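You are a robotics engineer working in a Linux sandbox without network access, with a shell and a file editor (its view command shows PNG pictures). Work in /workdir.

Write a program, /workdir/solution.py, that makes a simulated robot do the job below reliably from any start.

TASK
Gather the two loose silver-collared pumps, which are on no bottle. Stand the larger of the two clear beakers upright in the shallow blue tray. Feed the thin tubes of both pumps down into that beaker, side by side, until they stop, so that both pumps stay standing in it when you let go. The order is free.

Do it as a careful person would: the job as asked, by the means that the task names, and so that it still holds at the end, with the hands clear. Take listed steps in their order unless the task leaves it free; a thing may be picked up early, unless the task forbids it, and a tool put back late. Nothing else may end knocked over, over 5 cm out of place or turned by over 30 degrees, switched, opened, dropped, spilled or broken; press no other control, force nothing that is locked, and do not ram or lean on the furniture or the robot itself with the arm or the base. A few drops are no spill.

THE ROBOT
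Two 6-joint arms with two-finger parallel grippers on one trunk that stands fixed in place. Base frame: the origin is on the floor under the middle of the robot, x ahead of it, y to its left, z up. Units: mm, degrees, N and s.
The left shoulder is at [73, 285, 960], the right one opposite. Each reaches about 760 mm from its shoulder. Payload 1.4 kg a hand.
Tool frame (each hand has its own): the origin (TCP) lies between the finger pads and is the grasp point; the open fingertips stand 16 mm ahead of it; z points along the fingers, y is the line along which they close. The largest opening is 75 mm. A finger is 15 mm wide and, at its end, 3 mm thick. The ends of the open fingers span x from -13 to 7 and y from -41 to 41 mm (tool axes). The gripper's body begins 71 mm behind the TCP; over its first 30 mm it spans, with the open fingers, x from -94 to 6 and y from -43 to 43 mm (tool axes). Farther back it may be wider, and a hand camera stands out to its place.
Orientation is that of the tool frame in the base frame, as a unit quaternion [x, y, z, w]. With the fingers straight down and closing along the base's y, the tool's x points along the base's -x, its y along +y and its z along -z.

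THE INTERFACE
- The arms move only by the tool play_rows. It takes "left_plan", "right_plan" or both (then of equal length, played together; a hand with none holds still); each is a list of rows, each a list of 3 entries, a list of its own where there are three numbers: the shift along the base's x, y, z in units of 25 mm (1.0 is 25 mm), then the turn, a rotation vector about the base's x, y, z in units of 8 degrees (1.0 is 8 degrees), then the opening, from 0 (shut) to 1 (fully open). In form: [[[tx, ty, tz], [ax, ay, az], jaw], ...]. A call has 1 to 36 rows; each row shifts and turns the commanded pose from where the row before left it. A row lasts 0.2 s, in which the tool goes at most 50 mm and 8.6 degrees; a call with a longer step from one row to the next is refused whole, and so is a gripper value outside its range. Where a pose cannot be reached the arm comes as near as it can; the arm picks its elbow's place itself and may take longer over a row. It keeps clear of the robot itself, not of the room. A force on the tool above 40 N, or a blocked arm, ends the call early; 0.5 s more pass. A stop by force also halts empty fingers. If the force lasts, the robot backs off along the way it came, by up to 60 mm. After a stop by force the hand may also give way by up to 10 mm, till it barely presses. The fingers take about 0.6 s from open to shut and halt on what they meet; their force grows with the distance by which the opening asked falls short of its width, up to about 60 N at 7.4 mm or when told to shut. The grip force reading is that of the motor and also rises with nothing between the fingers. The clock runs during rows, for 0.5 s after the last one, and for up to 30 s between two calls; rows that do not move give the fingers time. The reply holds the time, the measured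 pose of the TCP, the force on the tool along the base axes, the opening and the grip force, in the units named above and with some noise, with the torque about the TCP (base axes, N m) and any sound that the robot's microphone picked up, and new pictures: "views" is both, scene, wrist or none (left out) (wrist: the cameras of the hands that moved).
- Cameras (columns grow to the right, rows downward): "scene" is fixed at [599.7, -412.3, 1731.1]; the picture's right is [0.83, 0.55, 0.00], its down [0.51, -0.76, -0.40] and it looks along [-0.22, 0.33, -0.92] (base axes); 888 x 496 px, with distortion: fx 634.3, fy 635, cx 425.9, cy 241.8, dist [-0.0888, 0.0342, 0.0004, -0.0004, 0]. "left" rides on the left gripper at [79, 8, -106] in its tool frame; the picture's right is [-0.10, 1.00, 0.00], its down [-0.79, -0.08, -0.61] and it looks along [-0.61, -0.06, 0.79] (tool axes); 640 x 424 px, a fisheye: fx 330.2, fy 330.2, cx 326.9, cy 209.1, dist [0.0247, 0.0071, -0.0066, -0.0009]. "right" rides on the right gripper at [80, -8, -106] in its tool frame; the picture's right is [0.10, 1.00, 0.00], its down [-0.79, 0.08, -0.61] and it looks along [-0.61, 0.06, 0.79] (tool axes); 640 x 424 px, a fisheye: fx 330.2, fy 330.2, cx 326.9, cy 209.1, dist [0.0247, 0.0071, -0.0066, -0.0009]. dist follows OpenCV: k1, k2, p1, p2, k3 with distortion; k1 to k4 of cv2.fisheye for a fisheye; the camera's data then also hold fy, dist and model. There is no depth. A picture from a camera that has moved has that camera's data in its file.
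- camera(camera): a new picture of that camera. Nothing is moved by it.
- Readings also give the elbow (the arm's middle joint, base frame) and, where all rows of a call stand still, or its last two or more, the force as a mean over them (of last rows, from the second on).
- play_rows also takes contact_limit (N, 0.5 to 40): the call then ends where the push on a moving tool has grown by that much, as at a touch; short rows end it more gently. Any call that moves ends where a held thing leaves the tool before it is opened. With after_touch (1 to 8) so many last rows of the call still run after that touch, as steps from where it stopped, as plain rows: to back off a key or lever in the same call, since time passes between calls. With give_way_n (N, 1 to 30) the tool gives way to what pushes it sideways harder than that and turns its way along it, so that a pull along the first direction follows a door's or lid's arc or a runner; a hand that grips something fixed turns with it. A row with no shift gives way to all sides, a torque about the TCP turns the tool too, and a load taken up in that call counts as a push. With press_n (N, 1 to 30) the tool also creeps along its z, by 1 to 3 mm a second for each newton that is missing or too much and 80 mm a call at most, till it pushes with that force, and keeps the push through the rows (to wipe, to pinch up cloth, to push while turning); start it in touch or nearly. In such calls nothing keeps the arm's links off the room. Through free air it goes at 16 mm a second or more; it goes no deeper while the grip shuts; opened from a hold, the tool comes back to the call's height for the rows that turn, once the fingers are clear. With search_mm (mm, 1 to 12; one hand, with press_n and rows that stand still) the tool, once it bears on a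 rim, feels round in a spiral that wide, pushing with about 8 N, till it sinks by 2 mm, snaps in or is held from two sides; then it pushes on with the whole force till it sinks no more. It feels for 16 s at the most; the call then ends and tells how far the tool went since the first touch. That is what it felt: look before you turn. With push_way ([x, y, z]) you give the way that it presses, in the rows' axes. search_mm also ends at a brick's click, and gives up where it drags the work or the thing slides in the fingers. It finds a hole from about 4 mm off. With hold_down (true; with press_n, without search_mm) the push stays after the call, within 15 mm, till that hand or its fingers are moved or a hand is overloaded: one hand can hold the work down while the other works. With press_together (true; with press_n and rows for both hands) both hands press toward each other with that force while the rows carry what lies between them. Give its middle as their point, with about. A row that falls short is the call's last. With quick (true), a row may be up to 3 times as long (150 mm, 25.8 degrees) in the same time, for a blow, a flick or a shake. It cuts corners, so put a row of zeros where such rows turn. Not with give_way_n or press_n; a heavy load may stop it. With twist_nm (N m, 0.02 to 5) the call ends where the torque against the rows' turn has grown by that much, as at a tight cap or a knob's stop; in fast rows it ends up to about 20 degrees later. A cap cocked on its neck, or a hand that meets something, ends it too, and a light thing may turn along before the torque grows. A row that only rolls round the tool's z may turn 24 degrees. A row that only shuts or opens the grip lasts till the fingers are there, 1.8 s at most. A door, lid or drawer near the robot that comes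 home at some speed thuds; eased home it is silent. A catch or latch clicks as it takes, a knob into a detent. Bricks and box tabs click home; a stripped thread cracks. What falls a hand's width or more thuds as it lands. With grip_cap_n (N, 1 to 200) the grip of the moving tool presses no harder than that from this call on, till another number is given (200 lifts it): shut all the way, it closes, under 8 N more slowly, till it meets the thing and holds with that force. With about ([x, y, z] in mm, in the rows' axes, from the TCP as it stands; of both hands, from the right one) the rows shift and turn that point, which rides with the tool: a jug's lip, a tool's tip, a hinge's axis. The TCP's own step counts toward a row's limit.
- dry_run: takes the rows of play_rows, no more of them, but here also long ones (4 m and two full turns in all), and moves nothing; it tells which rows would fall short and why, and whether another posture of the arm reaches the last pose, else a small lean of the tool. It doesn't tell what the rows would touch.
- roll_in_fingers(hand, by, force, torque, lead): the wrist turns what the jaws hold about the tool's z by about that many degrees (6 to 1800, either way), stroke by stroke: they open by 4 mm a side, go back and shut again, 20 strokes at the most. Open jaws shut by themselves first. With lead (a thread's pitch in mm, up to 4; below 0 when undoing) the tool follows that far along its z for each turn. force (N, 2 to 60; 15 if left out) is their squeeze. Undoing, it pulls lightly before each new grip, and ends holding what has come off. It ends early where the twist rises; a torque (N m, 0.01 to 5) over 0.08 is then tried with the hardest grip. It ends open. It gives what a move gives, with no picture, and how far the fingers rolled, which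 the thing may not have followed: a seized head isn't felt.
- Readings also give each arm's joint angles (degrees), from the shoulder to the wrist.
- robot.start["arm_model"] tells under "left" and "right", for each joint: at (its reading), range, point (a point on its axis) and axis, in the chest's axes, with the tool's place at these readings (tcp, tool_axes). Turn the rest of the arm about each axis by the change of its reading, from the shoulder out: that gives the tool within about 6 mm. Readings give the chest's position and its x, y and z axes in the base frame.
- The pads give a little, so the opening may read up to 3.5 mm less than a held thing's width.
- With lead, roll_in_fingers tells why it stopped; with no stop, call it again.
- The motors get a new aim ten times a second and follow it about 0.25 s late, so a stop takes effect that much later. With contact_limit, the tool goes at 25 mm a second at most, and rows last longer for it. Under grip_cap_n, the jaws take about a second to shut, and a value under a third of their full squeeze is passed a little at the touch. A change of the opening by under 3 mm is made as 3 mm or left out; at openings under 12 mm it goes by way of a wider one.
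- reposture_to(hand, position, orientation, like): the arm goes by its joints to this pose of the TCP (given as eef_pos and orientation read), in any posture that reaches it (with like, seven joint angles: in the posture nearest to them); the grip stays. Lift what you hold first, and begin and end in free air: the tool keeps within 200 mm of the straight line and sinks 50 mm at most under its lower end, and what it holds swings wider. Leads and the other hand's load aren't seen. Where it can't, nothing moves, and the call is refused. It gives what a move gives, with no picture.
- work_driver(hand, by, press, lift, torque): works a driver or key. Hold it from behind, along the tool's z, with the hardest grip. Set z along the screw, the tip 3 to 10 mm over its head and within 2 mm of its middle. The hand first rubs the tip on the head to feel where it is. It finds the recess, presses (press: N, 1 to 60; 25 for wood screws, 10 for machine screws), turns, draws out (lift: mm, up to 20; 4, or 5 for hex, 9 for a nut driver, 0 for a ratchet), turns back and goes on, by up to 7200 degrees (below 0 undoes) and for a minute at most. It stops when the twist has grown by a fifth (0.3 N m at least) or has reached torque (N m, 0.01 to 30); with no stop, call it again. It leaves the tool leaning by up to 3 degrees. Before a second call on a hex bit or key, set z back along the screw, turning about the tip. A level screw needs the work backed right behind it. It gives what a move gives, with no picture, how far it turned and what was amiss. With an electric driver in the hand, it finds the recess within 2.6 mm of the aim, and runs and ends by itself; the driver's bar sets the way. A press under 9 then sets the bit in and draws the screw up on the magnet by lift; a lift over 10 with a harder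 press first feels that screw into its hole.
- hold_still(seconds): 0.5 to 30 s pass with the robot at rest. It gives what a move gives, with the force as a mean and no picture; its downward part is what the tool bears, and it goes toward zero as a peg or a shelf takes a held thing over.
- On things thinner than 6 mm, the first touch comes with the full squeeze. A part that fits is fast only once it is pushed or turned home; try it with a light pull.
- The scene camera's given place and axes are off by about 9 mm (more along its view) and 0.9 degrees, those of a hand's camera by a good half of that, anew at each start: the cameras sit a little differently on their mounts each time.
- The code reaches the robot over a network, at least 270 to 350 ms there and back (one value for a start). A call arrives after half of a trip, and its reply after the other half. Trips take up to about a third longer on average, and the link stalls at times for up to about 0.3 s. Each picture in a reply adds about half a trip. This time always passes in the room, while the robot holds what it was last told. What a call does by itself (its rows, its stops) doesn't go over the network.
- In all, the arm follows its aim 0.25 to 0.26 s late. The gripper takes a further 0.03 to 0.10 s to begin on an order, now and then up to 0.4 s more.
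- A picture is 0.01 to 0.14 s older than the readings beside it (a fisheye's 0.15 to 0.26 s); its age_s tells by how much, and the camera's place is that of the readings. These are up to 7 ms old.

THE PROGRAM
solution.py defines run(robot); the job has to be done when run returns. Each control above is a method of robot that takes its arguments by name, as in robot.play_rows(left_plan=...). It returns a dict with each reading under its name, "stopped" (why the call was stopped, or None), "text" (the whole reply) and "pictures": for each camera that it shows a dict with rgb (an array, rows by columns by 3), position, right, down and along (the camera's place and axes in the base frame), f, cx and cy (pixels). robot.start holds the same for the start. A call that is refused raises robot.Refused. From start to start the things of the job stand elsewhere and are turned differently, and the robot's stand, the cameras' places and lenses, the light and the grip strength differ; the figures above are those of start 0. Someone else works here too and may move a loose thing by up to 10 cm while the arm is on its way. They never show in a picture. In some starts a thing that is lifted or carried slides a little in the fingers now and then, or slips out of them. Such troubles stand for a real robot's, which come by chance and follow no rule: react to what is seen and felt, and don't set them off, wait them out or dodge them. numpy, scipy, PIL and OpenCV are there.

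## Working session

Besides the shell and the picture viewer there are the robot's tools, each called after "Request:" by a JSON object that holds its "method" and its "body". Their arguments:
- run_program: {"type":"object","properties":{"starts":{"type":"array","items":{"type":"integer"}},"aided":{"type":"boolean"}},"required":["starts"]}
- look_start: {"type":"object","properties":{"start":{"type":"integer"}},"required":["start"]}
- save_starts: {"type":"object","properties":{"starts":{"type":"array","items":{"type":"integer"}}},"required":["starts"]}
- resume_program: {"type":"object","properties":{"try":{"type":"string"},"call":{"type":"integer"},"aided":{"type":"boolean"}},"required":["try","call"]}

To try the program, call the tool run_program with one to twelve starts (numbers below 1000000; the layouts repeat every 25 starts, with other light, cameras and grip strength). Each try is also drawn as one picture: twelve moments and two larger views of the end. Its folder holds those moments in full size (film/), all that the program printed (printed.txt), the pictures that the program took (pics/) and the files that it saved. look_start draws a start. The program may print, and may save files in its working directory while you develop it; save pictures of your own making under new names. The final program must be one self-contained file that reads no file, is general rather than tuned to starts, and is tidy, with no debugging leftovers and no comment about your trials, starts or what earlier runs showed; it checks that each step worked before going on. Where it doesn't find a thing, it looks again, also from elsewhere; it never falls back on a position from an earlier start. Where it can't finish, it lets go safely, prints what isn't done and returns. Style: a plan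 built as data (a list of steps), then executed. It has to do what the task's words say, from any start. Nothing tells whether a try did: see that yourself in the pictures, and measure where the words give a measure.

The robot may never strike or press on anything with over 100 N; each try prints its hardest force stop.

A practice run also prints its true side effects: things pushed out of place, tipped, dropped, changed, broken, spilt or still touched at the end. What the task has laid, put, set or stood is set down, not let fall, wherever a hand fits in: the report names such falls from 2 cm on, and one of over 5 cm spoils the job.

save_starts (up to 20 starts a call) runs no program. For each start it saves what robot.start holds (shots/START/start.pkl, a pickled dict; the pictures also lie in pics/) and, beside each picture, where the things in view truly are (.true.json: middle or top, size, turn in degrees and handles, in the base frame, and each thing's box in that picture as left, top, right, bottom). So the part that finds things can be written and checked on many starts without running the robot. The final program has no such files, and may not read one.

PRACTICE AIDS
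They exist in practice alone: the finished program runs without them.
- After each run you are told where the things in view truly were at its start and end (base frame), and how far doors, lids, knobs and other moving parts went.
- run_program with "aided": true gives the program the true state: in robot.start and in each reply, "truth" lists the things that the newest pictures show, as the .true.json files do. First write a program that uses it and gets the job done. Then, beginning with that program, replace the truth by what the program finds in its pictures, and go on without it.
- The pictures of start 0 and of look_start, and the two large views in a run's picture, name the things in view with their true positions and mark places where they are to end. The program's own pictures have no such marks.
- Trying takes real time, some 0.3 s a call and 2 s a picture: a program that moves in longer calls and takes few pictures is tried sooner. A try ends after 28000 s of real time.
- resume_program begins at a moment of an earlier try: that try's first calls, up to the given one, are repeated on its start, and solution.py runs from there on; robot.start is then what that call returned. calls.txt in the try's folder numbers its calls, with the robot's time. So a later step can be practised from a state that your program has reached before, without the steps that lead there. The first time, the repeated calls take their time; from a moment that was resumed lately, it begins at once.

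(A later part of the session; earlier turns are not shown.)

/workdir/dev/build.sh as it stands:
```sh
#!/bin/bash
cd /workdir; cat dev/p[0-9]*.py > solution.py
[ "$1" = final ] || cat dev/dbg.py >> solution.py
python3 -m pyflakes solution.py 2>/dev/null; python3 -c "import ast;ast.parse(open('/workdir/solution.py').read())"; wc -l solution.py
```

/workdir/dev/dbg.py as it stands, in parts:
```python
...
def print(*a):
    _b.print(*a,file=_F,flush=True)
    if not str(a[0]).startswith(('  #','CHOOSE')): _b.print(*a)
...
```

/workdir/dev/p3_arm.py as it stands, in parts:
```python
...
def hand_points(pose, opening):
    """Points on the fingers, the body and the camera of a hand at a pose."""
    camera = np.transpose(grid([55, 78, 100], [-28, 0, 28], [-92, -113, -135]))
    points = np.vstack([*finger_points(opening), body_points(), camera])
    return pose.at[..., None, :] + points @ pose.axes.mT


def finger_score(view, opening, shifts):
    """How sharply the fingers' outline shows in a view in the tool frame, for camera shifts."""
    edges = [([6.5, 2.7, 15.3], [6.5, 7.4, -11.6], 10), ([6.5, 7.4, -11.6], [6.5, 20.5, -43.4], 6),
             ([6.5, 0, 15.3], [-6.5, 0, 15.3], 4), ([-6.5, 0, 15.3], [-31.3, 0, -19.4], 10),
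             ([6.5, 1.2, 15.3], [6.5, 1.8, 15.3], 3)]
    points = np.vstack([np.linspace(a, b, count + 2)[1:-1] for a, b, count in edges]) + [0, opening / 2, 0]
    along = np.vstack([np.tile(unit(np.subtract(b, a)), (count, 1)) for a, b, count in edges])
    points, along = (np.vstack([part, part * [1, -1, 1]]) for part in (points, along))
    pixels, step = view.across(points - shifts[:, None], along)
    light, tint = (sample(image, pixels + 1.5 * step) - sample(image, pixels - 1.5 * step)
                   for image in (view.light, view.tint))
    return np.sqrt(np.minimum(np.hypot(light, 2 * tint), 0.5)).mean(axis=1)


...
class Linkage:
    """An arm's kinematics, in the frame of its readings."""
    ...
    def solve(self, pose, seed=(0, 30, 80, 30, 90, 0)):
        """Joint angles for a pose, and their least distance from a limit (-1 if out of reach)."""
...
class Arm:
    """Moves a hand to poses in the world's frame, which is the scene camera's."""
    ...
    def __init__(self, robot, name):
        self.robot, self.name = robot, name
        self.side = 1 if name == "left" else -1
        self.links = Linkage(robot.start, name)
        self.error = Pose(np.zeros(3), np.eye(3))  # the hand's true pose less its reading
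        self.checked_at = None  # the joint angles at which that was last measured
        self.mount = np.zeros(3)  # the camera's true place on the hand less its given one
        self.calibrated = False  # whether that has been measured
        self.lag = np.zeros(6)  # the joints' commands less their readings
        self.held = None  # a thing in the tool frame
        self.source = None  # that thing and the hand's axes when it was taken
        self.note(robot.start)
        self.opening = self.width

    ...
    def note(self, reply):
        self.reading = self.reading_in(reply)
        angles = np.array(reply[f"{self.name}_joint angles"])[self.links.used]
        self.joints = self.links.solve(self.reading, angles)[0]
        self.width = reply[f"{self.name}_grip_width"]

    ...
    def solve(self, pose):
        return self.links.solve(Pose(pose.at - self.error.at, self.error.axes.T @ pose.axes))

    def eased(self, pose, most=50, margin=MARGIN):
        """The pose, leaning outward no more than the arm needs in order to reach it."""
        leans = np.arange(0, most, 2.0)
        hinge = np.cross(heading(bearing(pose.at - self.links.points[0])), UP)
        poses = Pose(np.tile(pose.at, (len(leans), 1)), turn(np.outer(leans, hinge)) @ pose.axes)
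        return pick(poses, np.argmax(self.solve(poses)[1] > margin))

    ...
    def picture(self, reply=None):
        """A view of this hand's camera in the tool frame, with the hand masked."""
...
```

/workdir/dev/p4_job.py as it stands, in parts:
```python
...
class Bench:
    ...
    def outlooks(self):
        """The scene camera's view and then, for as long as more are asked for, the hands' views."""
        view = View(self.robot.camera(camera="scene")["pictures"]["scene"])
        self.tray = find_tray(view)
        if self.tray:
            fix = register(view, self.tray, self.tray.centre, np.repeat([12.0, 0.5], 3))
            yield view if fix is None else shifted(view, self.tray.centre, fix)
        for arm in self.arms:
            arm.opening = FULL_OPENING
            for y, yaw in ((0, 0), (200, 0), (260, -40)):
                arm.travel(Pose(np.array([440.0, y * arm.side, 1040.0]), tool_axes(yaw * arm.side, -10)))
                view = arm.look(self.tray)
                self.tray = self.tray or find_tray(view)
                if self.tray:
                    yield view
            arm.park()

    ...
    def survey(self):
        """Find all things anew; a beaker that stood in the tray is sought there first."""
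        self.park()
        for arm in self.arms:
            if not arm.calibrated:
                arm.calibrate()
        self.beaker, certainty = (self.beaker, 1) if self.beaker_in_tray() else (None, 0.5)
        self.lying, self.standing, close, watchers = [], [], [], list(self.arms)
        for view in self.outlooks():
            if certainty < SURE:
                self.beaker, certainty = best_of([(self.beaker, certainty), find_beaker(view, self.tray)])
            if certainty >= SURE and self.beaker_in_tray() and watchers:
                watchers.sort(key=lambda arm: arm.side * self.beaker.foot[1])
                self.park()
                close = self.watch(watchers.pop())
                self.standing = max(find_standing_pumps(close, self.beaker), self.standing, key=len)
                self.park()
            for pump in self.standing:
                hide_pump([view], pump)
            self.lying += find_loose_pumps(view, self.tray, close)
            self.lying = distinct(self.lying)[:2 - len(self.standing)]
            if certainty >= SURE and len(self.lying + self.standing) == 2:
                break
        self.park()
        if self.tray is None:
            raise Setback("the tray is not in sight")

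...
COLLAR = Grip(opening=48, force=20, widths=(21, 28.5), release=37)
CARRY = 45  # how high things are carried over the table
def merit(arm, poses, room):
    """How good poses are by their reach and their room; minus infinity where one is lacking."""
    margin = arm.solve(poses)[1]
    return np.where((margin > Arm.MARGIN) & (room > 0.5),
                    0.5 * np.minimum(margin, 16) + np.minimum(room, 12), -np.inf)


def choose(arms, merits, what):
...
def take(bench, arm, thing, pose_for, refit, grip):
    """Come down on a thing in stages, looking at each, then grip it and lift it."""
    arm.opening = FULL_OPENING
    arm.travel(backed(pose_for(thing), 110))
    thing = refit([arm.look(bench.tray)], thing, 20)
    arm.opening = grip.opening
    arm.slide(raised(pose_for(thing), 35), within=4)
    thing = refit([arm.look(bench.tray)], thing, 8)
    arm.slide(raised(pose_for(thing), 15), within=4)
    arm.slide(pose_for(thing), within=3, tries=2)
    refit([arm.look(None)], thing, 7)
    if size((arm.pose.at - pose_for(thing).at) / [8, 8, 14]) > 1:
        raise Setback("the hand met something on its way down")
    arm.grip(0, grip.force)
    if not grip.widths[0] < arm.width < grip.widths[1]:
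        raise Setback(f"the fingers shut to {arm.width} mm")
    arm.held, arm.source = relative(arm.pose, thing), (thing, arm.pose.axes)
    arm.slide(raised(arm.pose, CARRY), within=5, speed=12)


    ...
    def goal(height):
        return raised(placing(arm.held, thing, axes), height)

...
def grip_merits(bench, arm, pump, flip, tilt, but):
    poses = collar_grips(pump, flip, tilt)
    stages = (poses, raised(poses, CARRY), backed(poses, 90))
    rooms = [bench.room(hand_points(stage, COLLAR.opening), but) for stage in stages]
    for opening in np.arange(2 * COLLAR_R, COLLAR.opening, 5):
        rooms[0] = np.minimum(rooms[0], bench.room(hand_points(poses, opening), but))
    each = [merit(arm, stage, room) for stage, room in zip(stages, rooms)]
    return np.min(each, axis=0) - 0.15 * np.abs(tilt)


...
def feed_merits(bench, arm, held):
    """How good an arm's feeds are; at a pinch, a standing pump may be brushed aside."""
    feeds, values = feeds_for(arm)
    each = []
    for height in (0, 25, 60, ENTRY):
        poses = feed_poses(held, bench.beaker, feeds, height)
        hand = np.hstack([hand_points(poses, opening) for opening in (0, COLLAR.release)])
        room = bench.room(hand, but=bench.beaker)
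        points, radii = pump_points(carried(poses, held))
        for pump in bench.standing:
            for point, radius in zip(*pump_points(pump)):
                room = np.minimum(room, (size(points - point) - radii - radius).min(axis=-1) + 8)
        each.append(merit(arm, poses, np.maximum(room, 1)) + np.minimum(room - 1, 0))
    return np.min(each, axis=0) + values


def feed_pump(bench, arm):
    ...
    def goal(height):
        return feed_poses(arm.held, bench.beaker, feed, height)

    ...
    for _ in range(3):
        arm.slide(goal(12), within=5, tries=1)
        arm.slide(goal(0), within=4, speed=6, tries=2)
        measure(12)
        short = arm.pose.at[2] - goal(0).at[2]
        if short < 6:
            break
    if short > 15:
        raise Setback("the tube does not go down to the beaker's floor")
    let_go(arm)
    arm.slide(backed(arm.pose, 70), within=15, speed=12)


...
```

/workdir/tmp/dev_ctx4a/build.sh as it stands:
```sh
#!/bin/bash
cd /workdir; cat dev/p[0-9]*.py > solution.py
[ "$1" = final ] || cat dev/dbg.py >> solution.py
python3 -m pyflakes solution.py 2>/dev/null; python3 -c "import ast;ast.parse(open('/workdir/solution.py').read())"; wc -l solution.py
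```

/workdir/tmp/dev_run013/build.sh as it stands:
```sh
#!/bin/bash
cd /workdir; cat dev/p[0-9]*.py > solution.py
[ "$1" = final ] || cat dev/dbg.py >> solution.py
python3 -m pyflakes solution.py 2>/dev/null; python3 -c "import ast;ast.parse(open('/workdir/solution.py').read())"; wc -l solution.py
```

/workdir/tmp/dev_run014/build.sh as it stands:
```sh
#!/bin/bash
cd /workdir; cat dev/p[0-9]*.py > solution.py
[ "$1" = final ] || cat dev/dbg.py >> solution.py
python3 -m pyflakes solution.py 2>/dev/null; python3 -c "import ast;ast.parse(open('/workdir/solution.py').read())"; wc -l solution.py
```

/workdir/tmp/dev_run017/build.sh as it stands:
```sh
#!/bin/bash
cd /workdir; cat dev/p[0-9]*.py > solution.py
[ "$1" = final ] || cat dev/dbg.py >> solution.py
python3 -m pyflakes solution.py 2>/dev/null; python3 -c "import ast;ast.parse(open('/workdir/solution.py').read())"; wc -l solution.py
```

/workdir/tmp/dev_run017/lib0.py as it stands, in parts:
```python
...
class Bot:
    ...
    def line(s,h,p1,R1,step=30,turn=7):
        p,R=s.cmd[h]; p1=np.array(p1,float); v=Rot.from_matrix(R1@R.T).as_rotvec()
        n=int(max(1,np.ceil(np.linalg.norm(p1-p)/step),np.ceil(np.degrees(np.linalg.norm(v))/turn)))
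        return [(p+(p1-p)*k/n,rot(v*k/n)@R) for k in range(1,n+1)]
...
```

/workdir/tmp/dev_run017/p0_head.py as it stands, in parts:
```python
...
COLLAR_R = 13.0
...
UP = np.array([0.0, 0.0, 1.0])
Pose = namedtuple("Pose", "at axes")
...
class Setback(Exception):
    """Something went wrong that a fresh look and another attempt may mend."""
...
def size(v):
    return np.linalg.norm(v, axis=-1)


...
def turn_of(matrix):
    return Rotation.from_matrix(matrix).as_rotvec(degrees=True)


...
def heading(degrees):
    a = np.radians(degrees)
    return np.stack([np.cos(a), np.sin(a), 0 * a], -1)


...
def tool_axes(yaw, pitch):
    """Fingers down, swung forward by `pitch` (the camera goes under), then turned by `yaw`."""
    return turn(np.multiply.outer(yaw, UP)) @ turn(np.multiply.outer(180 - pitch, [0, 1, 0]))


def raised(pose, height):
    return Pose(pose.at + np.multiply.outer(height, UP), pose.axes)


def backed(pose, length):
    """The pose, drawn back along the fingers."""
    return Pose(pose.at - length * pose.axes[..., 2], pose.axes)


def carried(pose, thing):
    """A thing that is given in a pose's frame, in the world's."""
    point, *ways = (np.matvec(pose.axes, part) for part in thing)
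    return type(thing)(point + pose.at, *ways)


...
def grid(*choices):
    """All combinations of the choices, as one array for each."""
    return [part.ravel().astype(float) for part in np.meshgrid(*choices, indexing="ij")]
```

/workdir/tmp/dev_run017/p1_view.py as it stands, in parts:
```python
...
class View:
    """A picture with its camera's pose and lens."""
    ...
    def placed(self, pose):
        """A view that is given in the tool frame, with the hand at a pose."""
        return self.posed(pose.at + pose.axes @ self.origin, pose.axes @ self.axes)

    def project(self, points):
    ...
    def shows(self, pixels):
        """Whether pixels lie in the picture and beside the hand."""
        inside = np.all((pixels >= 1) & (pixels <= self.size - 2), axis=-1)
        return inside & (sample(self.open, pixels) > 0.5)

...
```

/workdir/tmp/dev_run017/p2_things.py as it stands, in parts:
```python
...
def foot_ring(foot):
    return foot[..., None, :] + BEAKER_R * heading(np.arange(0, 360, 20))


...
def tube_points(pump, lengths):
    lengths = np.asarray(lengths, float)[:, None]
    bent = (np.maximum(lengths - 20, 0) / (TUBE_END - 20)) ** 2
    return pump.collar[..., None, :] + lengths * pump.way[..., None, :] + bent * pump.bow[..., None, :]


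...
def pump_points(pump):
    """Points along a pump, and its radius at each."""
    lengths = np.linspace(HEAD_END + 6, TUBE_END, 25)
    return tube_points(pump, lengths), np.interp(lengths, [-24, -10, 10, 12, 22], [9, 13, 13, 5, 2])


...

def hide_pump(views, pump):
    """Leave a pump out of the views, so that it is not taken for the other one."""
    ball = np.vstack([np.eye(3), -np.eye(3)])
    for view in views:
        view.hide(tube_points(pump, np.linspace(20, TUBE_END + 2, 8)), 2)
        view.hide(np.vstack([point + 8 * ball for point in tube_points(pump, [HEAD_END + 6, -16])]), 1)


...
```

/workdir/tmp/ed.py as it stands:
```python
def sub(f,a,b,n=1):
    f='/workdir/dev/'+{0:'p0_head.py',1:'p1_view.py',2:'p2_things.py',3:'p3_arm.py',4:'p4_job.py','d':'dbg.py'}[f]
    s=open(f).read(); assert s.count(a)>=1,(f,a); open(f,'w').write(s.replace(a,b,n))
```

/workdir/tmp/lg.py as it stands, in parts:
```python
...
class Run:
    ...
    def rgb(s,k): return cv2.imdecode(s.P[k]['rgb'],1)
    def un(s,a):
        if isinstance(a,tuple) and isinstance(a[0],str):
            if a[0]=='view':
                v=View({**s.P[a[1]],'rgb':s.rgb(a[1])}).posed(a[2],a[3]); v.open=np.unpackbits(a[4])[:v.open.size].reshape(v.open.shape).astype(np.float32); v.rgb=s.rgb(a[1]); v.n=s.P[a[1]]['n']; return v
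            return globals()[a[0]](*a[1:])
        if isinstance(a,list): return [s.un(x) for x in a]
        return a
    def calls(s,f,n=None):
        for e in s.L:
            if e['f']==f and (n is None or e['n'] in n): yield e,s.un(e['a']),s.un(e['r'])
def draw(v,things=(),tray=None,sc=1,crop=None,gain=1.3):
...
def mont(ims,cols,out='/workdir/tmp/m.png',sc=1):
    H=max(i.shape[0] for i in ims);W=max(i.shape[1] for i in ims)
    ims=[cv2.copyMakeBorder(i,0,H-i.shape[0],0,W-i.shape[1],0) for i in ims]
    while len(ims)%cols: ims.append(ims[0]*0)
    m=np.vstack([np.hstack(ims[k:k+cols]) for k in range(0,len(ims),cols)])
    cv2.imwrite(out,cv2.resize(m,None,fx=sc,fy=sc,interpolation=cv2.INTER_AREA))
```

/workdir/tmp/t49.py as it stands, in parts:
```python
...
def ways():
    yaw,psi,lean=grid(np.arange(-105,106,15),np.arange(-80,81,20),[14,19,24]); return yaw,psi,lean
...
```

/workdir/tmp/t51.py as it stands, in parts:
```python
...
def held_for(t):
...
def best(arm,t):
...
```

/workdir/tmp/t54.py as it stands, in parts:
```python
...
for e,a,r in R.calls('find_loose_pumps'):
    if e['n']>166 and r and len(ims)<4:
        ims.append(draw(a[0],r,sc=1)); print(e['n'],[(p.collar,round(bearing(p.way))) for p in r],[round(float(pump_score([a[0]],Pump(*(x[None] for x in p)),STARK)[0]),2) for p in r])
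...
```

View /workdir/tmp/m.png

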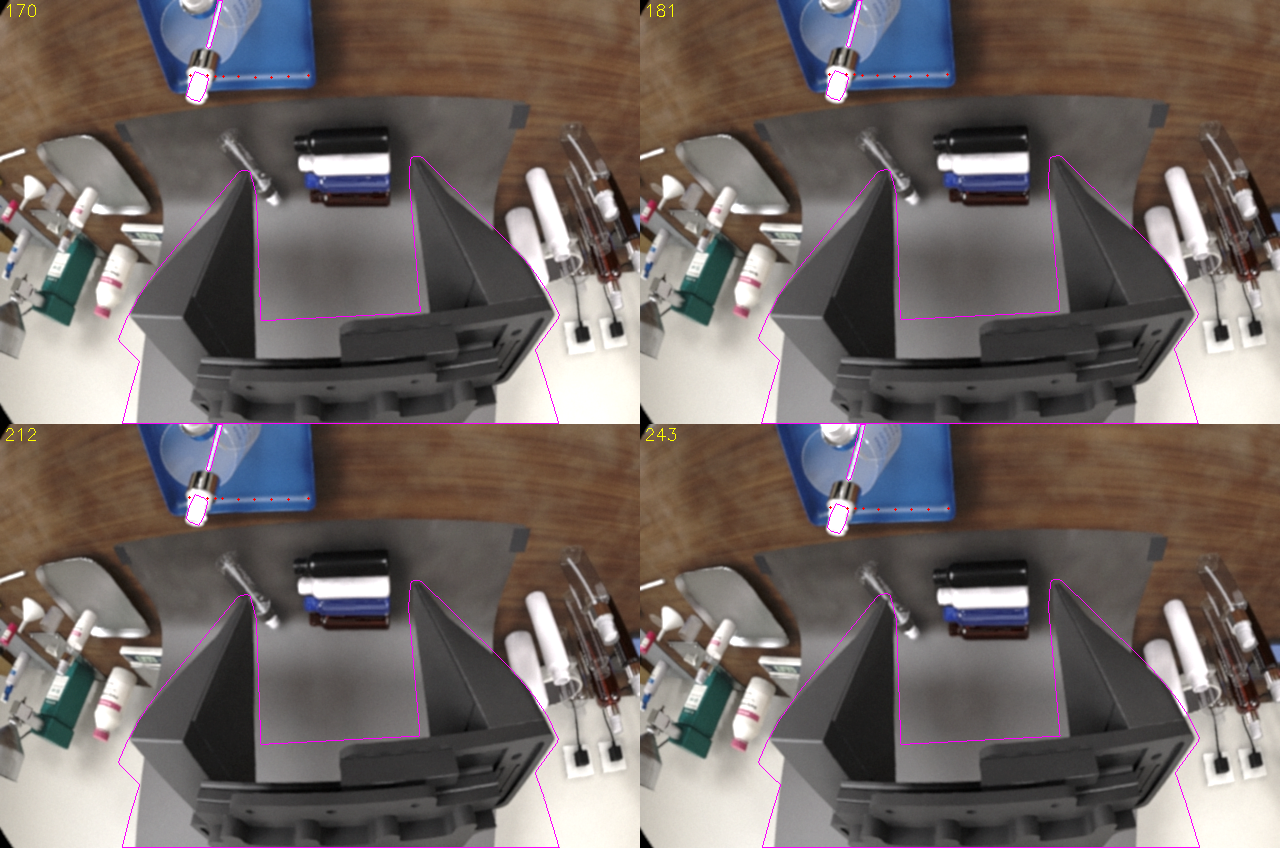

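```bash
cd /workdir && cat > tmp/t55.py <<'E'
exec(open('tmp/t49.py').read().split('def ways(')[0])
R=Run('runs/018_start45')
for arm in b.arms:
    k=[i for i,p in enumerate(R.P) if p['n']==0 and p.get('model')=='fisheye'][0 if arm.name=='left' else 1]
    own=arm.picture({**st,'pictures':{arm.name:{**R.P[k],'rgb':R.rgb(k)}}})
    for x in (440,380,330):
        for y,yaw in ((0,0),(200,0),(260,-40)):
            g=Pose(np.array([x,y*arm.side,1040.]),tool_axes(yaw*arm.side,-10)); p=arm.eased(g); v=own.placed(p)
            X,Y=grid(np.arange(320,640,10),np.arange(-400,400,10)); S=v.shows(v.project(np.c_[X,Y,780+0*X]))
            near=np.abs(Y-y*arm.side)<20
            print(arm.name,x,y,yaw,'lean %.0f'%size(turn_of(p.axes@g.axes.T)),'cover %.2f'%S.mean(),'from x',X[S&near].min() if (S&near).any() else None,'y',Y[S].min(),Y[S].max())
E
python3 tmp/t55.py | head -9
```

```text
Traceback (most recent call last):
  File "/workdir/tmp/t55.py", line 4, in <module>
    k=[i for i,p in enumerate(R.P) if p['n']==0 and p.get('model')=='fisheye'][0 if arm.name=='left' else 1]
      ~~~~~~~~~~~~~~~~~~~~~~~~~~~~~~~~~~~~~~~~~~~~~~~~~~~~~~~~~~~~~~~~~~~~~~~~^^^^^^^^^^^^^^^^^^^^^^^^^^^^^^
IndexError: list index out of range
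```

```bash
cd /workdir && sed -i "s/R=Run('runs\/018_start45')/R=Run('runs\/013_start25'); st=pickle.load(open(R.d+'\/log.pkl','rb'))[3]/" tmp/t55.py && python3 tmp/t55.py | head -9
```

```text
left 440 0 0 lean 32 cover 0.56 from x 450.0 y -400.0 330.0
left 440 200 0 lean 24 cover 0.76 from x 440.0 y -400.0 390.0
left 440 260 -40 lean 22 cover 0.72 from x 370.0 y -400.0 390.0
left 380 0 0 lean 26 cover 0.81 from x 360.0 y -400.0 380.0
left 380 200 0 lean 20 cover 0.92 from x 360.0 y -400.0 390.0
left 380 260 -40 lean 18 cover 0.66 from x 320.0 y -400.0 390.0
left 330 0 0 lean 22 cover 0.85 from x 320.0 y -400.0 390.0
left 330 200 0 lean 18 cover 0.93 from x 320.0 y -400.0 390.0
left 330 260 -40 lean 16 cover 0.61 from x 320.0 y -400.0 390.0
```

```bash
cd /workdir && python3 - <<'E'
exec(open('/workdir/tmp/ed.py').read())
sub(4,'np.array([440.0, y * arm.side, 1040.0]), tool_axes(yaw * arm.side, -10)','np.array([340.0, y * arm.side, 1040.0]), tool_axes(yaw * arm.side, 0)')
sub(2,'''def hide_pump(views, pump):
    """Leave a pump out of the views, so that it is not taken for the other one."""
    ball = np.vstack([np.eye(3), -np.eye(3)])''','''def hide_pump(views, pump, around_head=8):
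    """Leave a pump out of the views, so that it is not taken for the other one."""
    ball = around_head * np.vstack([np.eye(3), -np.eye(3)])''')
sub(2,'point + 8 * ball for point','point + ball for point')
sub(4,'hide_pump([view], pump)','hide_pump([view], pump, around_head=16)')
E
dev/build.sh
```

```text
1420 solution.py
```

Request:
{"method": "run_program", "body": {"starts": [45,6,19], "aided": true}}

```text
start 45: the program ran to its end; ended at 473 s after 152 calls; force stops 0; side effects: none; picture: runs/019_start45/film.png
truly, at the start (base frame, mm): large beaker middle [467.0, -173.0, 824.0], turned 178.0 degrees; pump tray top [405.0, 55.0, 784.0], turned -5.0 degrees; spare treatment pump middle [418.0, -100.0, 793.0], turned -90.0 degrees; beaker top [467.0, -173.0, 784.0], turned 178.0 degrees; spare treatment pump middle [353.0, 210.0, 793.0], turned 90.0 degrees; first spare pump head middle [345.0, -100.0, 793.0], slid to -0.0 (shut 0.0, open 5.0); pump tray middle [405.0, 55.0, 791.0], turned -5.0 degrees; second spare pump head middle [425.0, 210.0, 793.0], slid to -0.0 (shut 0.0, open 5.0); drip tray middle [675.0, -345.0, 791.0], turned -90.0 degrees; overcap middle [727.0, -397.0, 927.0], turned -90.0 degrees; clear lotion sample bottle pump head middle [727.0, -397.0, 929.0], slid to -0.0 (shut 0.0, open 5.0); treatment pump middle [727.0, -397.0, 857.0], turned -90.0 degrees; round bottle middle [658.0, 16.0, 799.0], turned 103.0 degrees; lotion sample bottle middle [727.0, -397.0, 846.0], turned -90.0 degrees; round bottle middle [617.0, 161.0, 799.0], turned 2.0 degrees
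truly, at the end (base frame, mm): large beaker middle [412.0, 59.0, 828.0], turned 176.0 degrees; pump tray top [405.0, 55.0, 784.0], turned -5.0 degrees; spare treatment pump middle [415.0, 68.0, 846.0], turned 58.0 degrees; beaker top [412.0, 59.0, 788.0], turned 176.0 degrees; spare treatment pump middle [415.0, 52.0, 845.0], turned -60.0 degrees; first spare pump head middle [451.0, 92.0, 904.0], slid to -0.0 (shut 0.0, open 5.0); overcap middle [603.0, 485.0, 914.0], turned -78.0 degrees; clear square bottle pump head middle [603.0, 485.0, 916.0], slid to -0.0 (shut 0.0, open 5.0); short treatment pump middle [603.0, 485.0, 848.0], turned -78.0 degrees; square bottle middle [603.0, 485.0, 838.0], turned -78.0 degrees; pump tray middle [405.0, 55.0, 791.0], turned -5.0 degrees
truly, parts that move: first spare pump head slides from 0 (shut) to 5 (open) mm: -0 at the start, -0 to -0 on the way, -0 at the end; second spare pump head slides from 0 (shut) to 5 (open) mm: -0 at the start, -0 to -0 on the way, -0 at the end; clear lotion sample bottle pump head slides from 0 (shut) to 5 (open) mm: -0 at the start, -0 to -0 on the way, -0 at the end; clear square bottle pump head slides from 0 (shut) to 5 (open) mm: -0 at the start, -0 to -0 on the way, -0 at the end; clear round bottle pump head slides from 0 (shut) to 5 (open) mm: -0 at the start, -0 to -0 on the way, -0 at the end
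The job is done.
calls 152 pics 46 clock 472.7

start 6: the program ran to its end; ended at 1086 s after 330 calls; force stops 0; side effects: none; picture: runs/019_start6/film.png
truly, at the start (base frame, mm): large beaker middle [507.0, -234.0, 824.0], turned -13.0 degrees; pump tray top [461.0, -7.0, 784.0], turned -177.0 degrees; spare treatment pump middle [468.0, -150.0, 793.0], turned -90.0 degrees; beaker top [507.0, -234.0, 784.0], turned -13.0 degrees; spare treatment pump middle [403.0, 160.0, 793.0], turned 90.0 degrees; first spare pump head middle [395.0, -150.0, 793.0], slid to -0.0 (shut 0.0, open 5.0); pump tray middle [461.0, -7.0, 791.0], turned -177.0 degrees; second spare pump head middle [475.0, 160.0, 793.0], slid to -0.0 (shut 0.0, open 5.0); round bottle middle [667.0, 111.0, 799.0], turned 2.0 degrees
truly, at the end (base frame, mm): large beaker middle [465.0, -1.0, 828.0], turned 4.0 degrees; pump tray top [461.0, -7.0, 784.0], turned -177.0 degrees; spare treatment pump middle [461.0, 4.0, 846.0], turned 97.0 degrees; beaker top [465.0, -1.0, 788.0], turned 4.0 degrees; spare treatment pump middle [468.0, -1.0, 846.0], turned -51.0 degrees; first spare pump head middle [467.0, 38.0, 910.0], slid to -0.0 (shut 0.0, open 5.0); overcap middle [653.0, 435.0, 914.0], turned -78.0 degrees; clear square bottle pump head middle [653.0, 435.0, 916.0], slid to -0.0 (shut 0.0, open 5.0)
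truly, parts that move: first spare pump head slides from 0 (shut) to 5 (open) mm: -0 at the start, -0 to -0 on the way, -0 at the end; second spare pump head slides from 0 (shut) to 5 (open) mm: -0 at the start, -0 to -0 on the way, -0 at the end; clear square bottle pump head slides from 0 (shut) to 5 (open) mm: -0 at the start, -0 to -0 on the way, -0 at the end; clear lotion sample bottle pump head slides from 0 (shut) to 5 (open) mm: -0 at the start, -0 to -0 on the way, -0 at the end; clear round bottle pump head slides from 0 (shut) to 5 (open) mm: -0 at the start, -0 to -0 on the way, -0 at the end
Setback: the hand met something on its way down
Setback: the hand met something on its way down
Setback: the hand met something on its way down
Setback: the hand met something on its way down
Setback: the hand met something on its way down
Setback: the hand met something on its way down
Setback: the hand met something on its way down
Setback: the hand met something on its way down
Setback: the hand met something on its way down
The job is done.
calls 330 pics 100 clock 1086.3

start 19: the program ran to its end; ended at 481 s after 154 calls; force stops 0; side effects: none; picture: runs/019_start19/film.png
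truly, at the start (base frame, mm): large beaker middle [539.0, -292.0, 824.0], turned 92.0 degrees; pump tray top [530.0, -40.0, 784.0], turned 0.0 degrees; spare treatment pump middle [518.0, -200.0, 793.0], turned -90.0 degrees; beaker top [539.0, -292.0, 784.0], turned 92.0 degrees; spare treatment pump middle [453.0, 110.0, 793.0], turned 90.0 degrees; pump tray middle [530.0, -40.0, 791.0], turned 0.0 degrees; second spare pump head middle [525.0, 110.0, 793.0], slid to -0.0 (shut 0.0, open 5.0); first spare pump head middle [445.0, -200.0, 793.0], slid to -0.0 (shut 0.0, open 5.0)
truly, at the end (base frame, mm): large beaker middle [537.0, -37.0, 828.0], turned 86.0 degrees; pump tray top [530.0, -40.0, 784.0], turned 0.0 degrees; spare treatment pump middle [539.0, -35.0, 847.0], turned 76.0 degrees; beaker top [537.0, -37.0, 788.0], turned 86.0 degrees; spare treatment pump middle [542.0, -38.0, 847.0], turned -43.0 degrees
truly, parts that move: second spare pump head slides from 0 (shut) to 5 (open) mm: -0 at the start, -0 to -0 on the way, -0 at the end; first spare pump head slides from 0 (shut) to 5 (open) mm: -0 at the start, -0 to -0 on the way, -0 at the end; clear lotion sample bottle pump head slides from 0 (shut) to 5 (open) mm: -0 at the start, -0 to -0 on the way, -0 at the end; clear square bottle pump head slides from 0 (shut) to 5 (open) mm: -0 at the start, -0 to -0 on the way, -0 at the end; clear round bottle pump head slides from 0 (shut) to 5 (open) mm: -0 at the start, -0 to -0 on the way, -0 at the end
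The job is done.
calls 154 pics 46 clock 481.2
```

```bash
cd /workdir && grep -h "CHOOSE" runs/019_start45/dbg.txt runs/019_start19/dbg.txt | cut -c1-160; sed -n '/CHOOSE turn the pump/,$p' runs/019_start6/dbg.txt | grep -v "fit_standing\|fit_beaker\|register\|find_loose" | cut -c1-150 | sed -n 1,34p
```

```text
CHOOSE take the beaker right {'side': -1, 'yaw': 30, 'pitch': 20, 'swing': 0}  0.7s
CHOOSE take a pump left {'which': 1} 0.0 1.5s
CHOOSE feed the tube in left {'yaw': -75, 'lean': 24} out -75 aside -0 merit 23.4 0.5s
CHOOSE turn the pump round right {} (np.float64(0.0), np.float64(0.0), (array([ 377.7, -117.8,  793. ]), array([ 0.3, -1. ,  0. ]))) 17.3s
CHOOSE take a pump right {'which': 0} -10.0 1.7s
CHOOSE feed the tube in right {'yaw': 30, 'lean': 14} out 30 aside 12 merit 18.7 0.4s
CHOOSE take the beaker right {'side': -1, 'yaw': 30, 'pitch': 30, 'swing': 0}  0.5s
CHOOSE take a pump left {'which': 0} 10.0 1.5s
CHOOSE feed the tube in left {'yaw': -75, 'lean': 24} out -75 aside -0 merit 23.2 0.5s
CHOOSE turn the pump round right {} (np.float64(0.0), np.float64(0.0), (array([ 521.7, -220.1,  793. ]), array([ 0.3, -1. ,  0. ]))) 5.3s
CHOOSE take a pump right {'which': 0} -20.0 1.7s
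CHOOSE feed the tube in right {'yaw': 60, 'lean': 24} out 60 aside 0 merit 15.6 0.6s
CHOOSE turn the pump round right {} (np.float64(0.0), np.float64(0.0), (array([ 426.6, -170.5,  793. ]), array([ 0.3, -1. ,  0. ]))) 14.8s
  #81 t266 fit_loose_pump 0.97 collar [ 417.2 -132.9  793. ] brg -0 el 0 bow 5 err [0.2 0.8 0. ] way [ 0.  -0.7  0. ] (0.1s)
  #83 t271 fit_loose_pump 0.97 collar [ 415.9 -132.6  793. ] brg -1 el 0 bow 6 err [-1.1  1.1  0. ] way [-0.  -1.9  0. ] (0.2s)
  #85 slide right calls 1 miss [ 0.7 -0.5  1.7] w 48.0
  #86 t276 fit_loose_pump 0.92 collar [ 416.1 -134.1  793. ] brg -0 el 0 bow 6 err [-0.9 -0.4  0. ] way [-0.  -1.5  0. ] (0.2s)
  #88 carry from 840 at 840 to 841 (0.0s)
  #92 slide right calls 2 miss [-0.4  0.4 -1.9] w 26.2
  #94 slide right calls 1 miss [-0.2 -0.8  0.3] w 26.2
CHOOSE take a pump right {'which': 0} -20.0 1.7s
  #108 t353 fit_loose_pump 0.81 collar [ 425.8 -169.2  793. ] brg -75 el 0 bow 1 err [-1.3  2.1  0. ] way [0.4 0.1 0. ] (0.1s)
  #110 t358 fit_loose_pump 0.85 collar [ 427.5 -171.6  793. ] brg -75 el 0 bow 2 err [ 0.4 -0.3  0. ] way [1.1 0.3 0. ] (0.1s)
  #113 slide right calls 2 miss [12.3  5.7  7.9] w 48.0
  #114 t365 fit_loose_pump 0.79 collar [ 431.9 -169.5  793. ] brg -76 el 0 bow 7 err [-1.4 -0.3  0. ] way [-3.3 -0.8  0. ] (0.1s)
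Setback: the hand met something on its way down
CHOOSE take a pump right {'which': 0} -20.0 2.0s
  #127 t418 fit_loose_pump 0.85 collar [ 432.4 -168.4  793. ] brg -75 el 0 bow 3 err [-0.8  0.8  0. ] way [-0.3 -0.1  0. ] (0.1s)
  #129 t423 fit_loose_pump 0.85 collar [ 433.4 -169.5  793. ] brg -74 el 0 bow 3 err [ 0.1 -0.3  0. ] way [0.8 0.2 0. ] (0.1s)
  #132 slide right calls 2 miss [12.5  3.7  7.3] w 48.0
  #133 t430 fit_loose_pump 0.76 collar [ 438.1 -168.2  793. ] brg -76 el 0 bow 8 err [ 0.4 -0.2  0. ] way [-4.  -1.1  0. ] (0.1s)
Setback: the hand met something on its way down
CHOOSE take a pump right {'which': 0} -20.0 1.7s
  #146 t484 fit_loose_pump 0.85 collar [ 437.3 -167.3  793. ] brg -73 el 0 bow 4 err [-1.6  0.7  0. ] way [0.3 0.1 0. ] (0.1s)
  #148 t488 fit_loose_pump 0.85 collar [ 438.4 -168.3  793. ] brg -73 el 0 bow 3 err [-0.5 -0.3  0. ] way [1.  0.3 0. ] (0.2s)
  #151 slide right calls 2 miss [10.7  4.5  6.5] w 48.0
  #152 t495 fit_loose_pump 0.74 collar [ 441.4 -167.5  793. ] brg -75 el 0 bow 8 err [ 0.3 -0.6  0. ] way [-3.8 -1.1  0. ] (0.2s)
Setback: the hand met something on its way down
CHOOSE take a pump right {'which': 0} -20.0 1.6s
  #165 t548 fit_loose_pump 0.83 collar [ 440.9 -166.7  793. ] brg -73 el 0 bow 4 err [-0.3  0.2  0. ] way [0.2 0.1 0. ] (0.1s)
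  #167 t553 fit_loose_pump 0.86 collar [ 441.2 -167.   793. ] brg -72 el 0 bow 3 err [ 0.1 -0.1  0. ] way [1.8 0.6 0. ] (0.1s)
  #170 slide right calls 2 miss [8.9 5.5 6.1] w 48.0
  #171 t560 fit_loose_pump 0.77 collar [ 442.5 -165.3  793. ] brg -74 el 0 bow 8 err [-1.   1.5  0. ] way [-3.6 -1.1  0. ] (0.1s)
Setback: the hand met something on its way down
CHOOSE take a pump right {'which': 0} -20.0 1.5s
  #184 t613 fit_loose_pump 0.83 collar [ 442.6 -165.9  793. ] brg -72 el 0 bow 6 err [-0.8  0.9  0. ] way [-0.3 -0.1  0. ] (0.1s)
```

```bash
cd /workdir && cat tmp/t37.py | head -20; python3 tmp/t37.py 019_start6:108-114 | cut -c1-230; cat > tmp/t56.py <<'E'
exec(open('tmp/lg.py').read())
R=Run('runs/019_start6'); ims=[]
for e,a,r in R.calls('fit_loose_pump',[110,114]): ims.append(draw(a[0][0],[r[0]],sc=1))
M=pickle.load(open(R.d+'/log.pkl','rb'))[2]
st=pickle.load(open(R.d+'/log.pkl','rb'))[3]; L=Linkage(st,'right'); print(L.low,L.high)
for m in M:
    if 108<=m['n']<=114: print(m['n'],m['q1'],m['lag'],m['text'][:300])
mont(ims,2)
E
python3 tmp/t56.py
```

```text
import pickle,sys,numpy as np
np.set_printoptions(precision=1,suppress=True)
for a in sys.argv[1:]:
    d,r=a.split(':'); lo,hi=map(int,r.split('-')); print(d)
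    for m in pickle.load(open('runs/'+d+'/log.pkl','rb'))[2]:
        if lo<=m['n']<=hi: print(' ',m['n'],m['h'][0],'cmd',m['rows'][:,0].sum(0),'got',m['p1'][0]-m['p0'][0],'F',np.array(m['F']),'w',m['w'],m['stop'] or '')
019_start6
  108 r cmd [0. 0. 0.] got [-0.1  0.  -0.1] F [-0.4 -0.6  1.8] w 75.0 
  109 r cmd [ 18.4 -43.4 -66.5] got [ 19.2 -40.6 -67.1] F [0.6 1.3 2. ] w 48.0 
  110 r cmd [0. 0. 0.] got [ 0.  -0.1 -0.1] F [-0.4  0.6  2.6] w 48.0 
  111 r cmd [ -0.8  -3.4 -20. ] got [ -0.2  -3.9 -18.3] F [-3.4 -1.2  1.5] w 48.0 
  112 r cmd [  0.2   0.4 -16.6] got [10.9  6.9 -7.4] F [-2.6 -1.9  4.1] w 48.0 
  113 r cmd [-11.5  -6.7  -6.8] got [ 1.2 -1.  -1.1] F [ 0.  -0.9  5.5] w 48.0 
  114 r cmd [0. 0. 0.] got [0. 0. 0.] F [-1.1 -0.3  6.7] w 48.0 
[-148.  -88.    2.  -88.    2. -118.] [173. 118. 175.  88. 178. 118.]
108 [ 36.6  39.8  74.9  76.4 108.2 -71. ] [-0.3  0.7  0.   0.2 -0.5 -0.3] 
109 [ 31.   43.1  85.8  60.7 110.6 -76.8] [0. 0. 0. 0. 0. 0.] 
110 [ 31.   43.1  85.8  60.6 110.6 -76.8] [-0.4  0.5  0.5 -0.1  0.1 -0.3] 
111 [ 30.5  44.7  87.6  57.3 110.6 -76.9] [0. 0. 0. 0. 0. 0.] 
112 [ 30.6  45.4  87.7  53.3 110.6 -77.3] [0. 0. 0. 0. 0. 0.] 
113 [ 30.4  45.6  87.6  53.  110.6 -76.9] [0. 0. 0. 0. 0. 0.] 
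114 [ 30.4  45.6  87.6  53.  110.6 -76.9] [-0.4  3.2  1.2  3.7 -0.6 -0.2] clock: 365.2
left_eef_pos: [220.2, 380.1, 1003.2]
left_orientation: [-0.02, 0.995, -0.02, 0.096]
left_ft_force: [2.4, 1.1, 0.6]
left_mean force: [1.55, 0.27, 1.17]
left_wrist_torque: [0.06, 0.0, 0.06]
left_grip_width: 75.0
left_grip_force: 0.1
left_joint angles: [-27.1, -19.5, 0.0, 114.4, 76.1, 83.2
```

View /workdir/tmp/m.png

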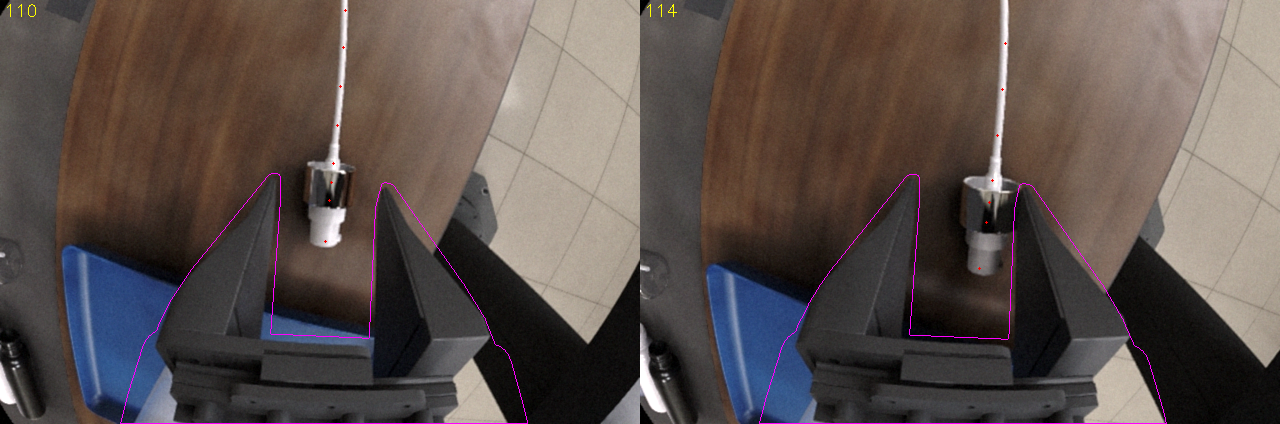

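```bash
cd /workdir && ls runs/019_start6/film; python3 - <<'E'
exec(open('tmp/lg.py').read())
R=Run('runs/019_start6')
for e in R.L:
    if e['f']=='fit_beaker' and e['a'][3][0]==25 and e['n']>90: print(e['n'],e['r'][0][1].round(1),end=' | ')
print()
for e in R.L:
    if e['f']=='fit_standing_pump' and e['r'][1]>.5 and e['n']>90: print(e['n'],e['r'][0][1].round(0),end=' | ')
M=pickle.load(open(R.d+'/log.pkl','rb'))[2]
m=[m for m in M if m['n']==113][0]; at,ax=m['p1']; at=at+m['err'][0]; ax=m['err'][1]@ax
print('\ntcp',at)
e=[e for e in R.L if e['f']=='fit_standing_pump' and e['r'][1]>.5 and e['n']<113][-1]; p=R.un(e['r'][0]); bk=R.un(e['a'][1])
print('pump head end in tool',(tube_points(p,[-34,0])-at)@ax)
rim=foot_ring(bk.foot+88*UP); T=(rim-at)@ax; print('rim nearest',T[np.argsort(-T[:,0])[:3]])
print(m['text'][:0]); import re
m=[m for m in M if m['n']==114][0]; print(re.findall(r'right_wrist_torque.*|right_mean.*',m['text']))
E
```

```text
00_0s.png
01_47s.png
02_84s.png
03_145s.png
04_216s.png
05_315s.png
06_475s.png
07_574s.png
08_704s.png
09_834s.png
10_946s.png
11_1086s.png
103 [460.5  12.  784. ] | 122 [460.4  12.2 784. ] | 141 [459.5  12.3 784. ] | 160 [459.9  13.6 784. ] | 179 [459.1  14.6 784. ] | 198 [459.1  14.5 784. ] | 217 [459.6  15.5 784. ] | 236 [459.1  15.4 784. ] | 255 [458.3  15.7 784. ] | 274 [458.2  16.8 784. ] | 297 [459.   18.3 784. ] | 309 [459.8  17.5 784. ] | 316 [460.1  16.5 784. ] | 329 [460.3  17.5 784. ] | 
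103 [469. -12. 888.] | 122 [470. -11. 888.] | 141 [468. -11. 888.] | 160 [470. -10. 888.] | 179 [473.  -7. 888.] | 198 [472.  -7. 888.] | 217 [474.  -6. 888.] | 236 [470.  -8. 887.] | 255 [473.  -6. 887.] | 274 [473.  -4. 887.] | 329 [478.  -3. 886.] | 329 [460.  42. 889.] | 
tcp [ 439.3 -164.2  805.5]
pump head end in tool [[ -80.5  -73.  -142.1]
 [-105.7  -72.9 -119.3]]
rim nearest [[-102.1  -67.  -101.7]
 [-103.4  -79.1 -101.3]
 [-104.8  -55.3 -103.5]]

['right_mean force: [-0.3, -0.42, 6.22]', 'right_wrist_torque: [0.21, -0.37, -0.01]']
```

```bash
cd /workdir && cat > tmp/t57.py <<'E'
exec(open('tmp/lg.py').read())
ims=[]
def box(im,v,pose,lo,hi,c,sc):
    C=np.transpose(grid(*zip(lo,hi))); P=v.project(pose.at+C@pose.axes.T)*sc
    for i in range(8):
        for j in range(i):
            if (C[i]!=C[j]).sum()==1: cv2.line(im,tuple(P[i].astype(int).tolist()),tuple(P[j].astype(int).tolist()),c,1)
for s in sorted(glob.glob('shots/*/start.pkl'))[:40:7]:
    st=pickle.load(open(s,'rb')); pic=st['pictures']['scene']; v=View(pic); sc=2.2
    im=cv2.resize(np.clip(np.asarray(pic['rgb'])[...,::-1]*1.8,0,255).astype(np.uint8),None,fx=sc,fy=sc,interpolation=cv2.INTER_CUBIC)
    for h in ('left','right'):
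        pose=Pose(np.array(st[h+'_eef_pos']),Rotation.from_quat(st[h+'_orientation']).as_matrix())
        box(im,v,pose,(-94,-43,-101),(6,43,-71),(0,255,0),sc)
        c=v.project(pose.at+pose.axes@[-30,0,-100])
        if v.shows(c[None])[0] and min(c)>50 and len(ims)<8: ims.append(cv2.getRectSubPix(im,(400,400),tuple((c*sc).tolist())))
mont(ims,4)
E
python3 tmp/t57.py
```

```text
(no output)
```

View /workdir/tmp/m.png

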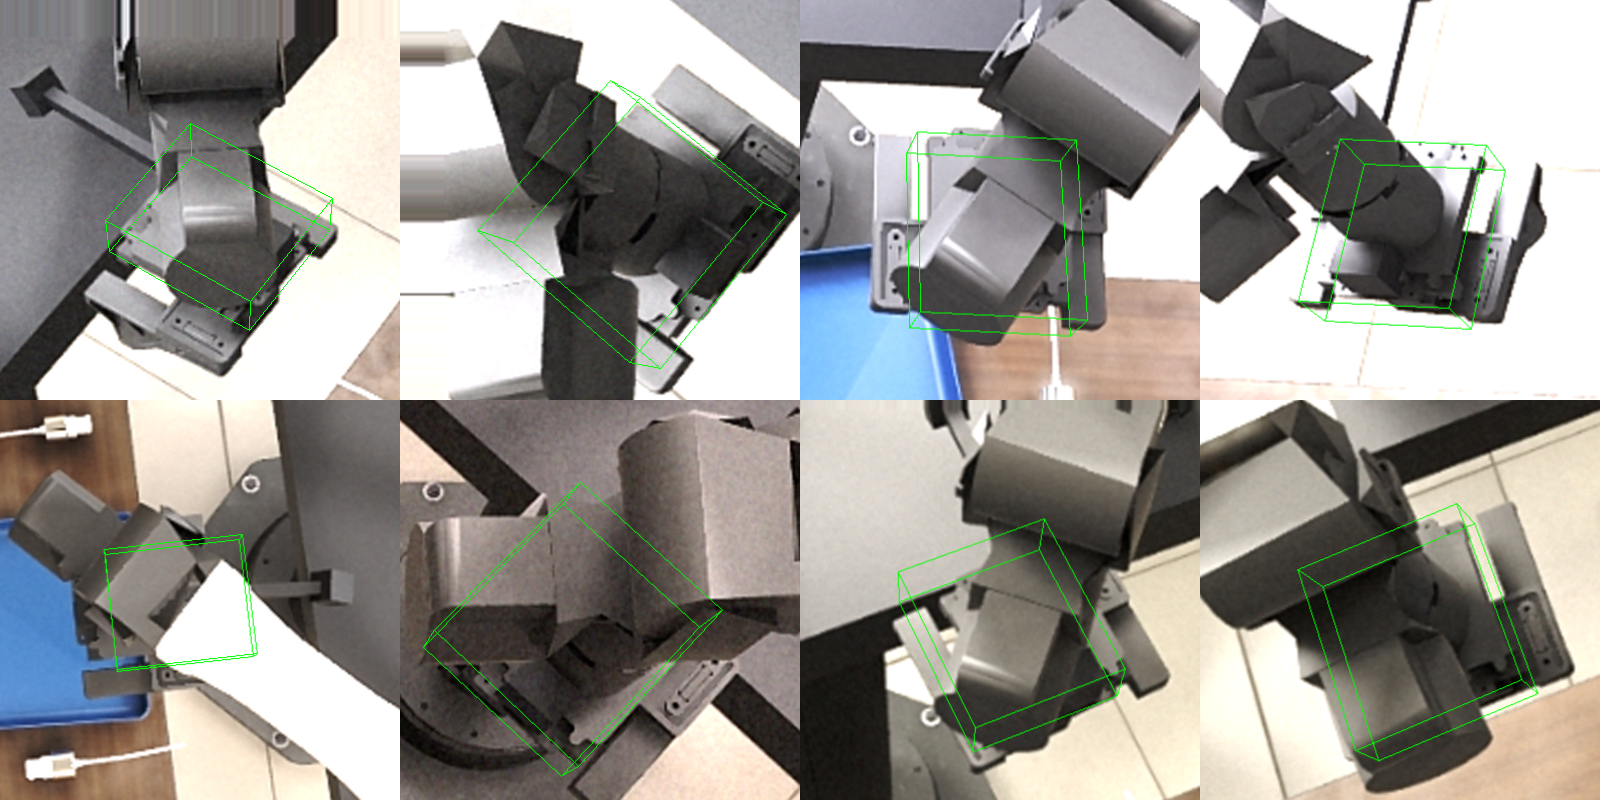

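```bash
cd /workdir && python3 - <<'E'
exec(open('/workdir/tmp/ed.py').read())
sub(3,'''def finger_score(''','''def wrist_points(pose):
    """Points round the wrist behind a hand at a pose; its motors may stand out to any side."""
    angle, radius, back = grid(np.arange(0, 360, 20), [60, 95], [135, 175])
    points = radius[:, None] * heading(angle) - back[:, None] * UP + [-44, 0, 0]
    return pose.at[..., None, :] + points @ pose.axes.mT


def finger_score(''')
sub(4,'''    stages = (poses, raised(poses, CARRY), backed(poses, 90))
    rooms = [bench.room(hand_points(stage, COLLAR.opening), but) for stage in stages]
    for opening in np.arange(2 * COLLAR_R, COLLAR.opening, 5):
        rooms[0] = np.minimum(rooms[0], bench.room(hand_points(poses, opening), but))
    each = [merit(arm, stage, room) for stage, room in zip(stages, rooms)]
    return np.min(each, axis=0) - 0.15 * np.abs(tilt)''','''    shutting = [hand_points(poses, opening) for opening in np.linspace(2 * COLLAR_R, COLLAR.opening, 4)]
    each = [merit(arm, poses, bench.room(np.concatenate([*shutting, wrist_points(poses)], -2), but))]
    for stage in (raised(poses, CARRY), backed(poses, 90)):
        each.append(merit(arm, stage, bench.room(hand_points(stage, COLLAR.opening), but)))
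    return np.min(each, axis=0) - 0.15 * np.abs(tilt)''')
sub(4,'''    margin = arm.solve(poses)[1]
    return np.where((margin > Arm.MARGIN) & (room > 0.5),
                    0.5 * np.minimum(margin, 16) + np.minimum(room, 12), -np.inf)''','''    margin = arm.solve(poses)[1]
    value = 0.5 * np.minimum(margin, 16) + np.minimum(room, 12)
    for at, axes in arm.failures:
        value = value - 8 * ((size(poses.at - at) < 25) & (size(turn_of(poses.axes @ axes.T)) < 8))
    return np.where((margin > Arm.MARGIN) & (room > 0.5), value, -np.inf)''')
sub(3,'''        self.note(robot.start)
''','''        self.failures = []  # poses that came to nothing, so that others are tried
        self.note(robot.start)
''')
sub(4,'''        raise Setback("the hand met something on its way down")''','''        arm.failures.append(pose_for(thing))
        raise Setback("the hand met something on its way down")''')
sub(4,'''        raise Setback(f"the fingers shut to''','''        arm.failures.append(pose_for(thing))
        raise Setback(f"the fingers shut to''')
sub(4,'''        raise Setback("the tube does not go down''','''        arm.failures.append(goal(0))
        raise Setback("the tube does not go down''')
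sub(4,'''        points, radii = pump_points(carried(poses, held))
        for pump in bench.standing:
            for point, radius in zip(*pump_points(pump)):
                room = np.minimum(room, (size(points - point) - radii - radius).min(axis=-1) + 8)
''','''        points, radii = pump_points(carried(poses, held))
        slack = np.where(radii > 4, 4, 13)  # tubes may touch
        for pump in bench.standing:
            for point, radius in zip(*pump_points(pump)):
                room = np.minimum(room, (size(points - point) - radii - radius + slack).min(axis=-1))
''')
E
cat > tmp/t58.py <<'E'
src=open('tmp/t57.py').read()
src=src.replace("        c=v.project(","""        W=wrist_points(pose)
        for q in v.project(W[2::4])*sc: cv2.circle(im,tuple(q.astype(int).tolist()),2,(0,0,255),-1)
        for q in v.project(W[3::4])*sc: cv2.circle(im,tuple(q.astype(int).tolist()),2,(255,128,0),-1)
        c=v.project(""").replace("sc=2.2","sc=1.8").replace("len(ims)<8","len(ims)<4")
exec(src)
L=Linkage(st,'right'); print(((L.points-L.tool.at)@L.tool.axes).round())
E
python3 tmp/t58.py; python3 tmp/t51.py 2>&1 | tail -1; dev/build.sh
```

```text
[[ 142.  220.   54.]
 [ 130.  205.   13.]
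 [ 121.  190. -251.]
 [ -43.   -1. -240.]
 [ -70.  -30. -166.]
 [ -44.    0. -131.]]
AttributeError: 'Feed' object has no attribute 'out'
1433 solution.py
```

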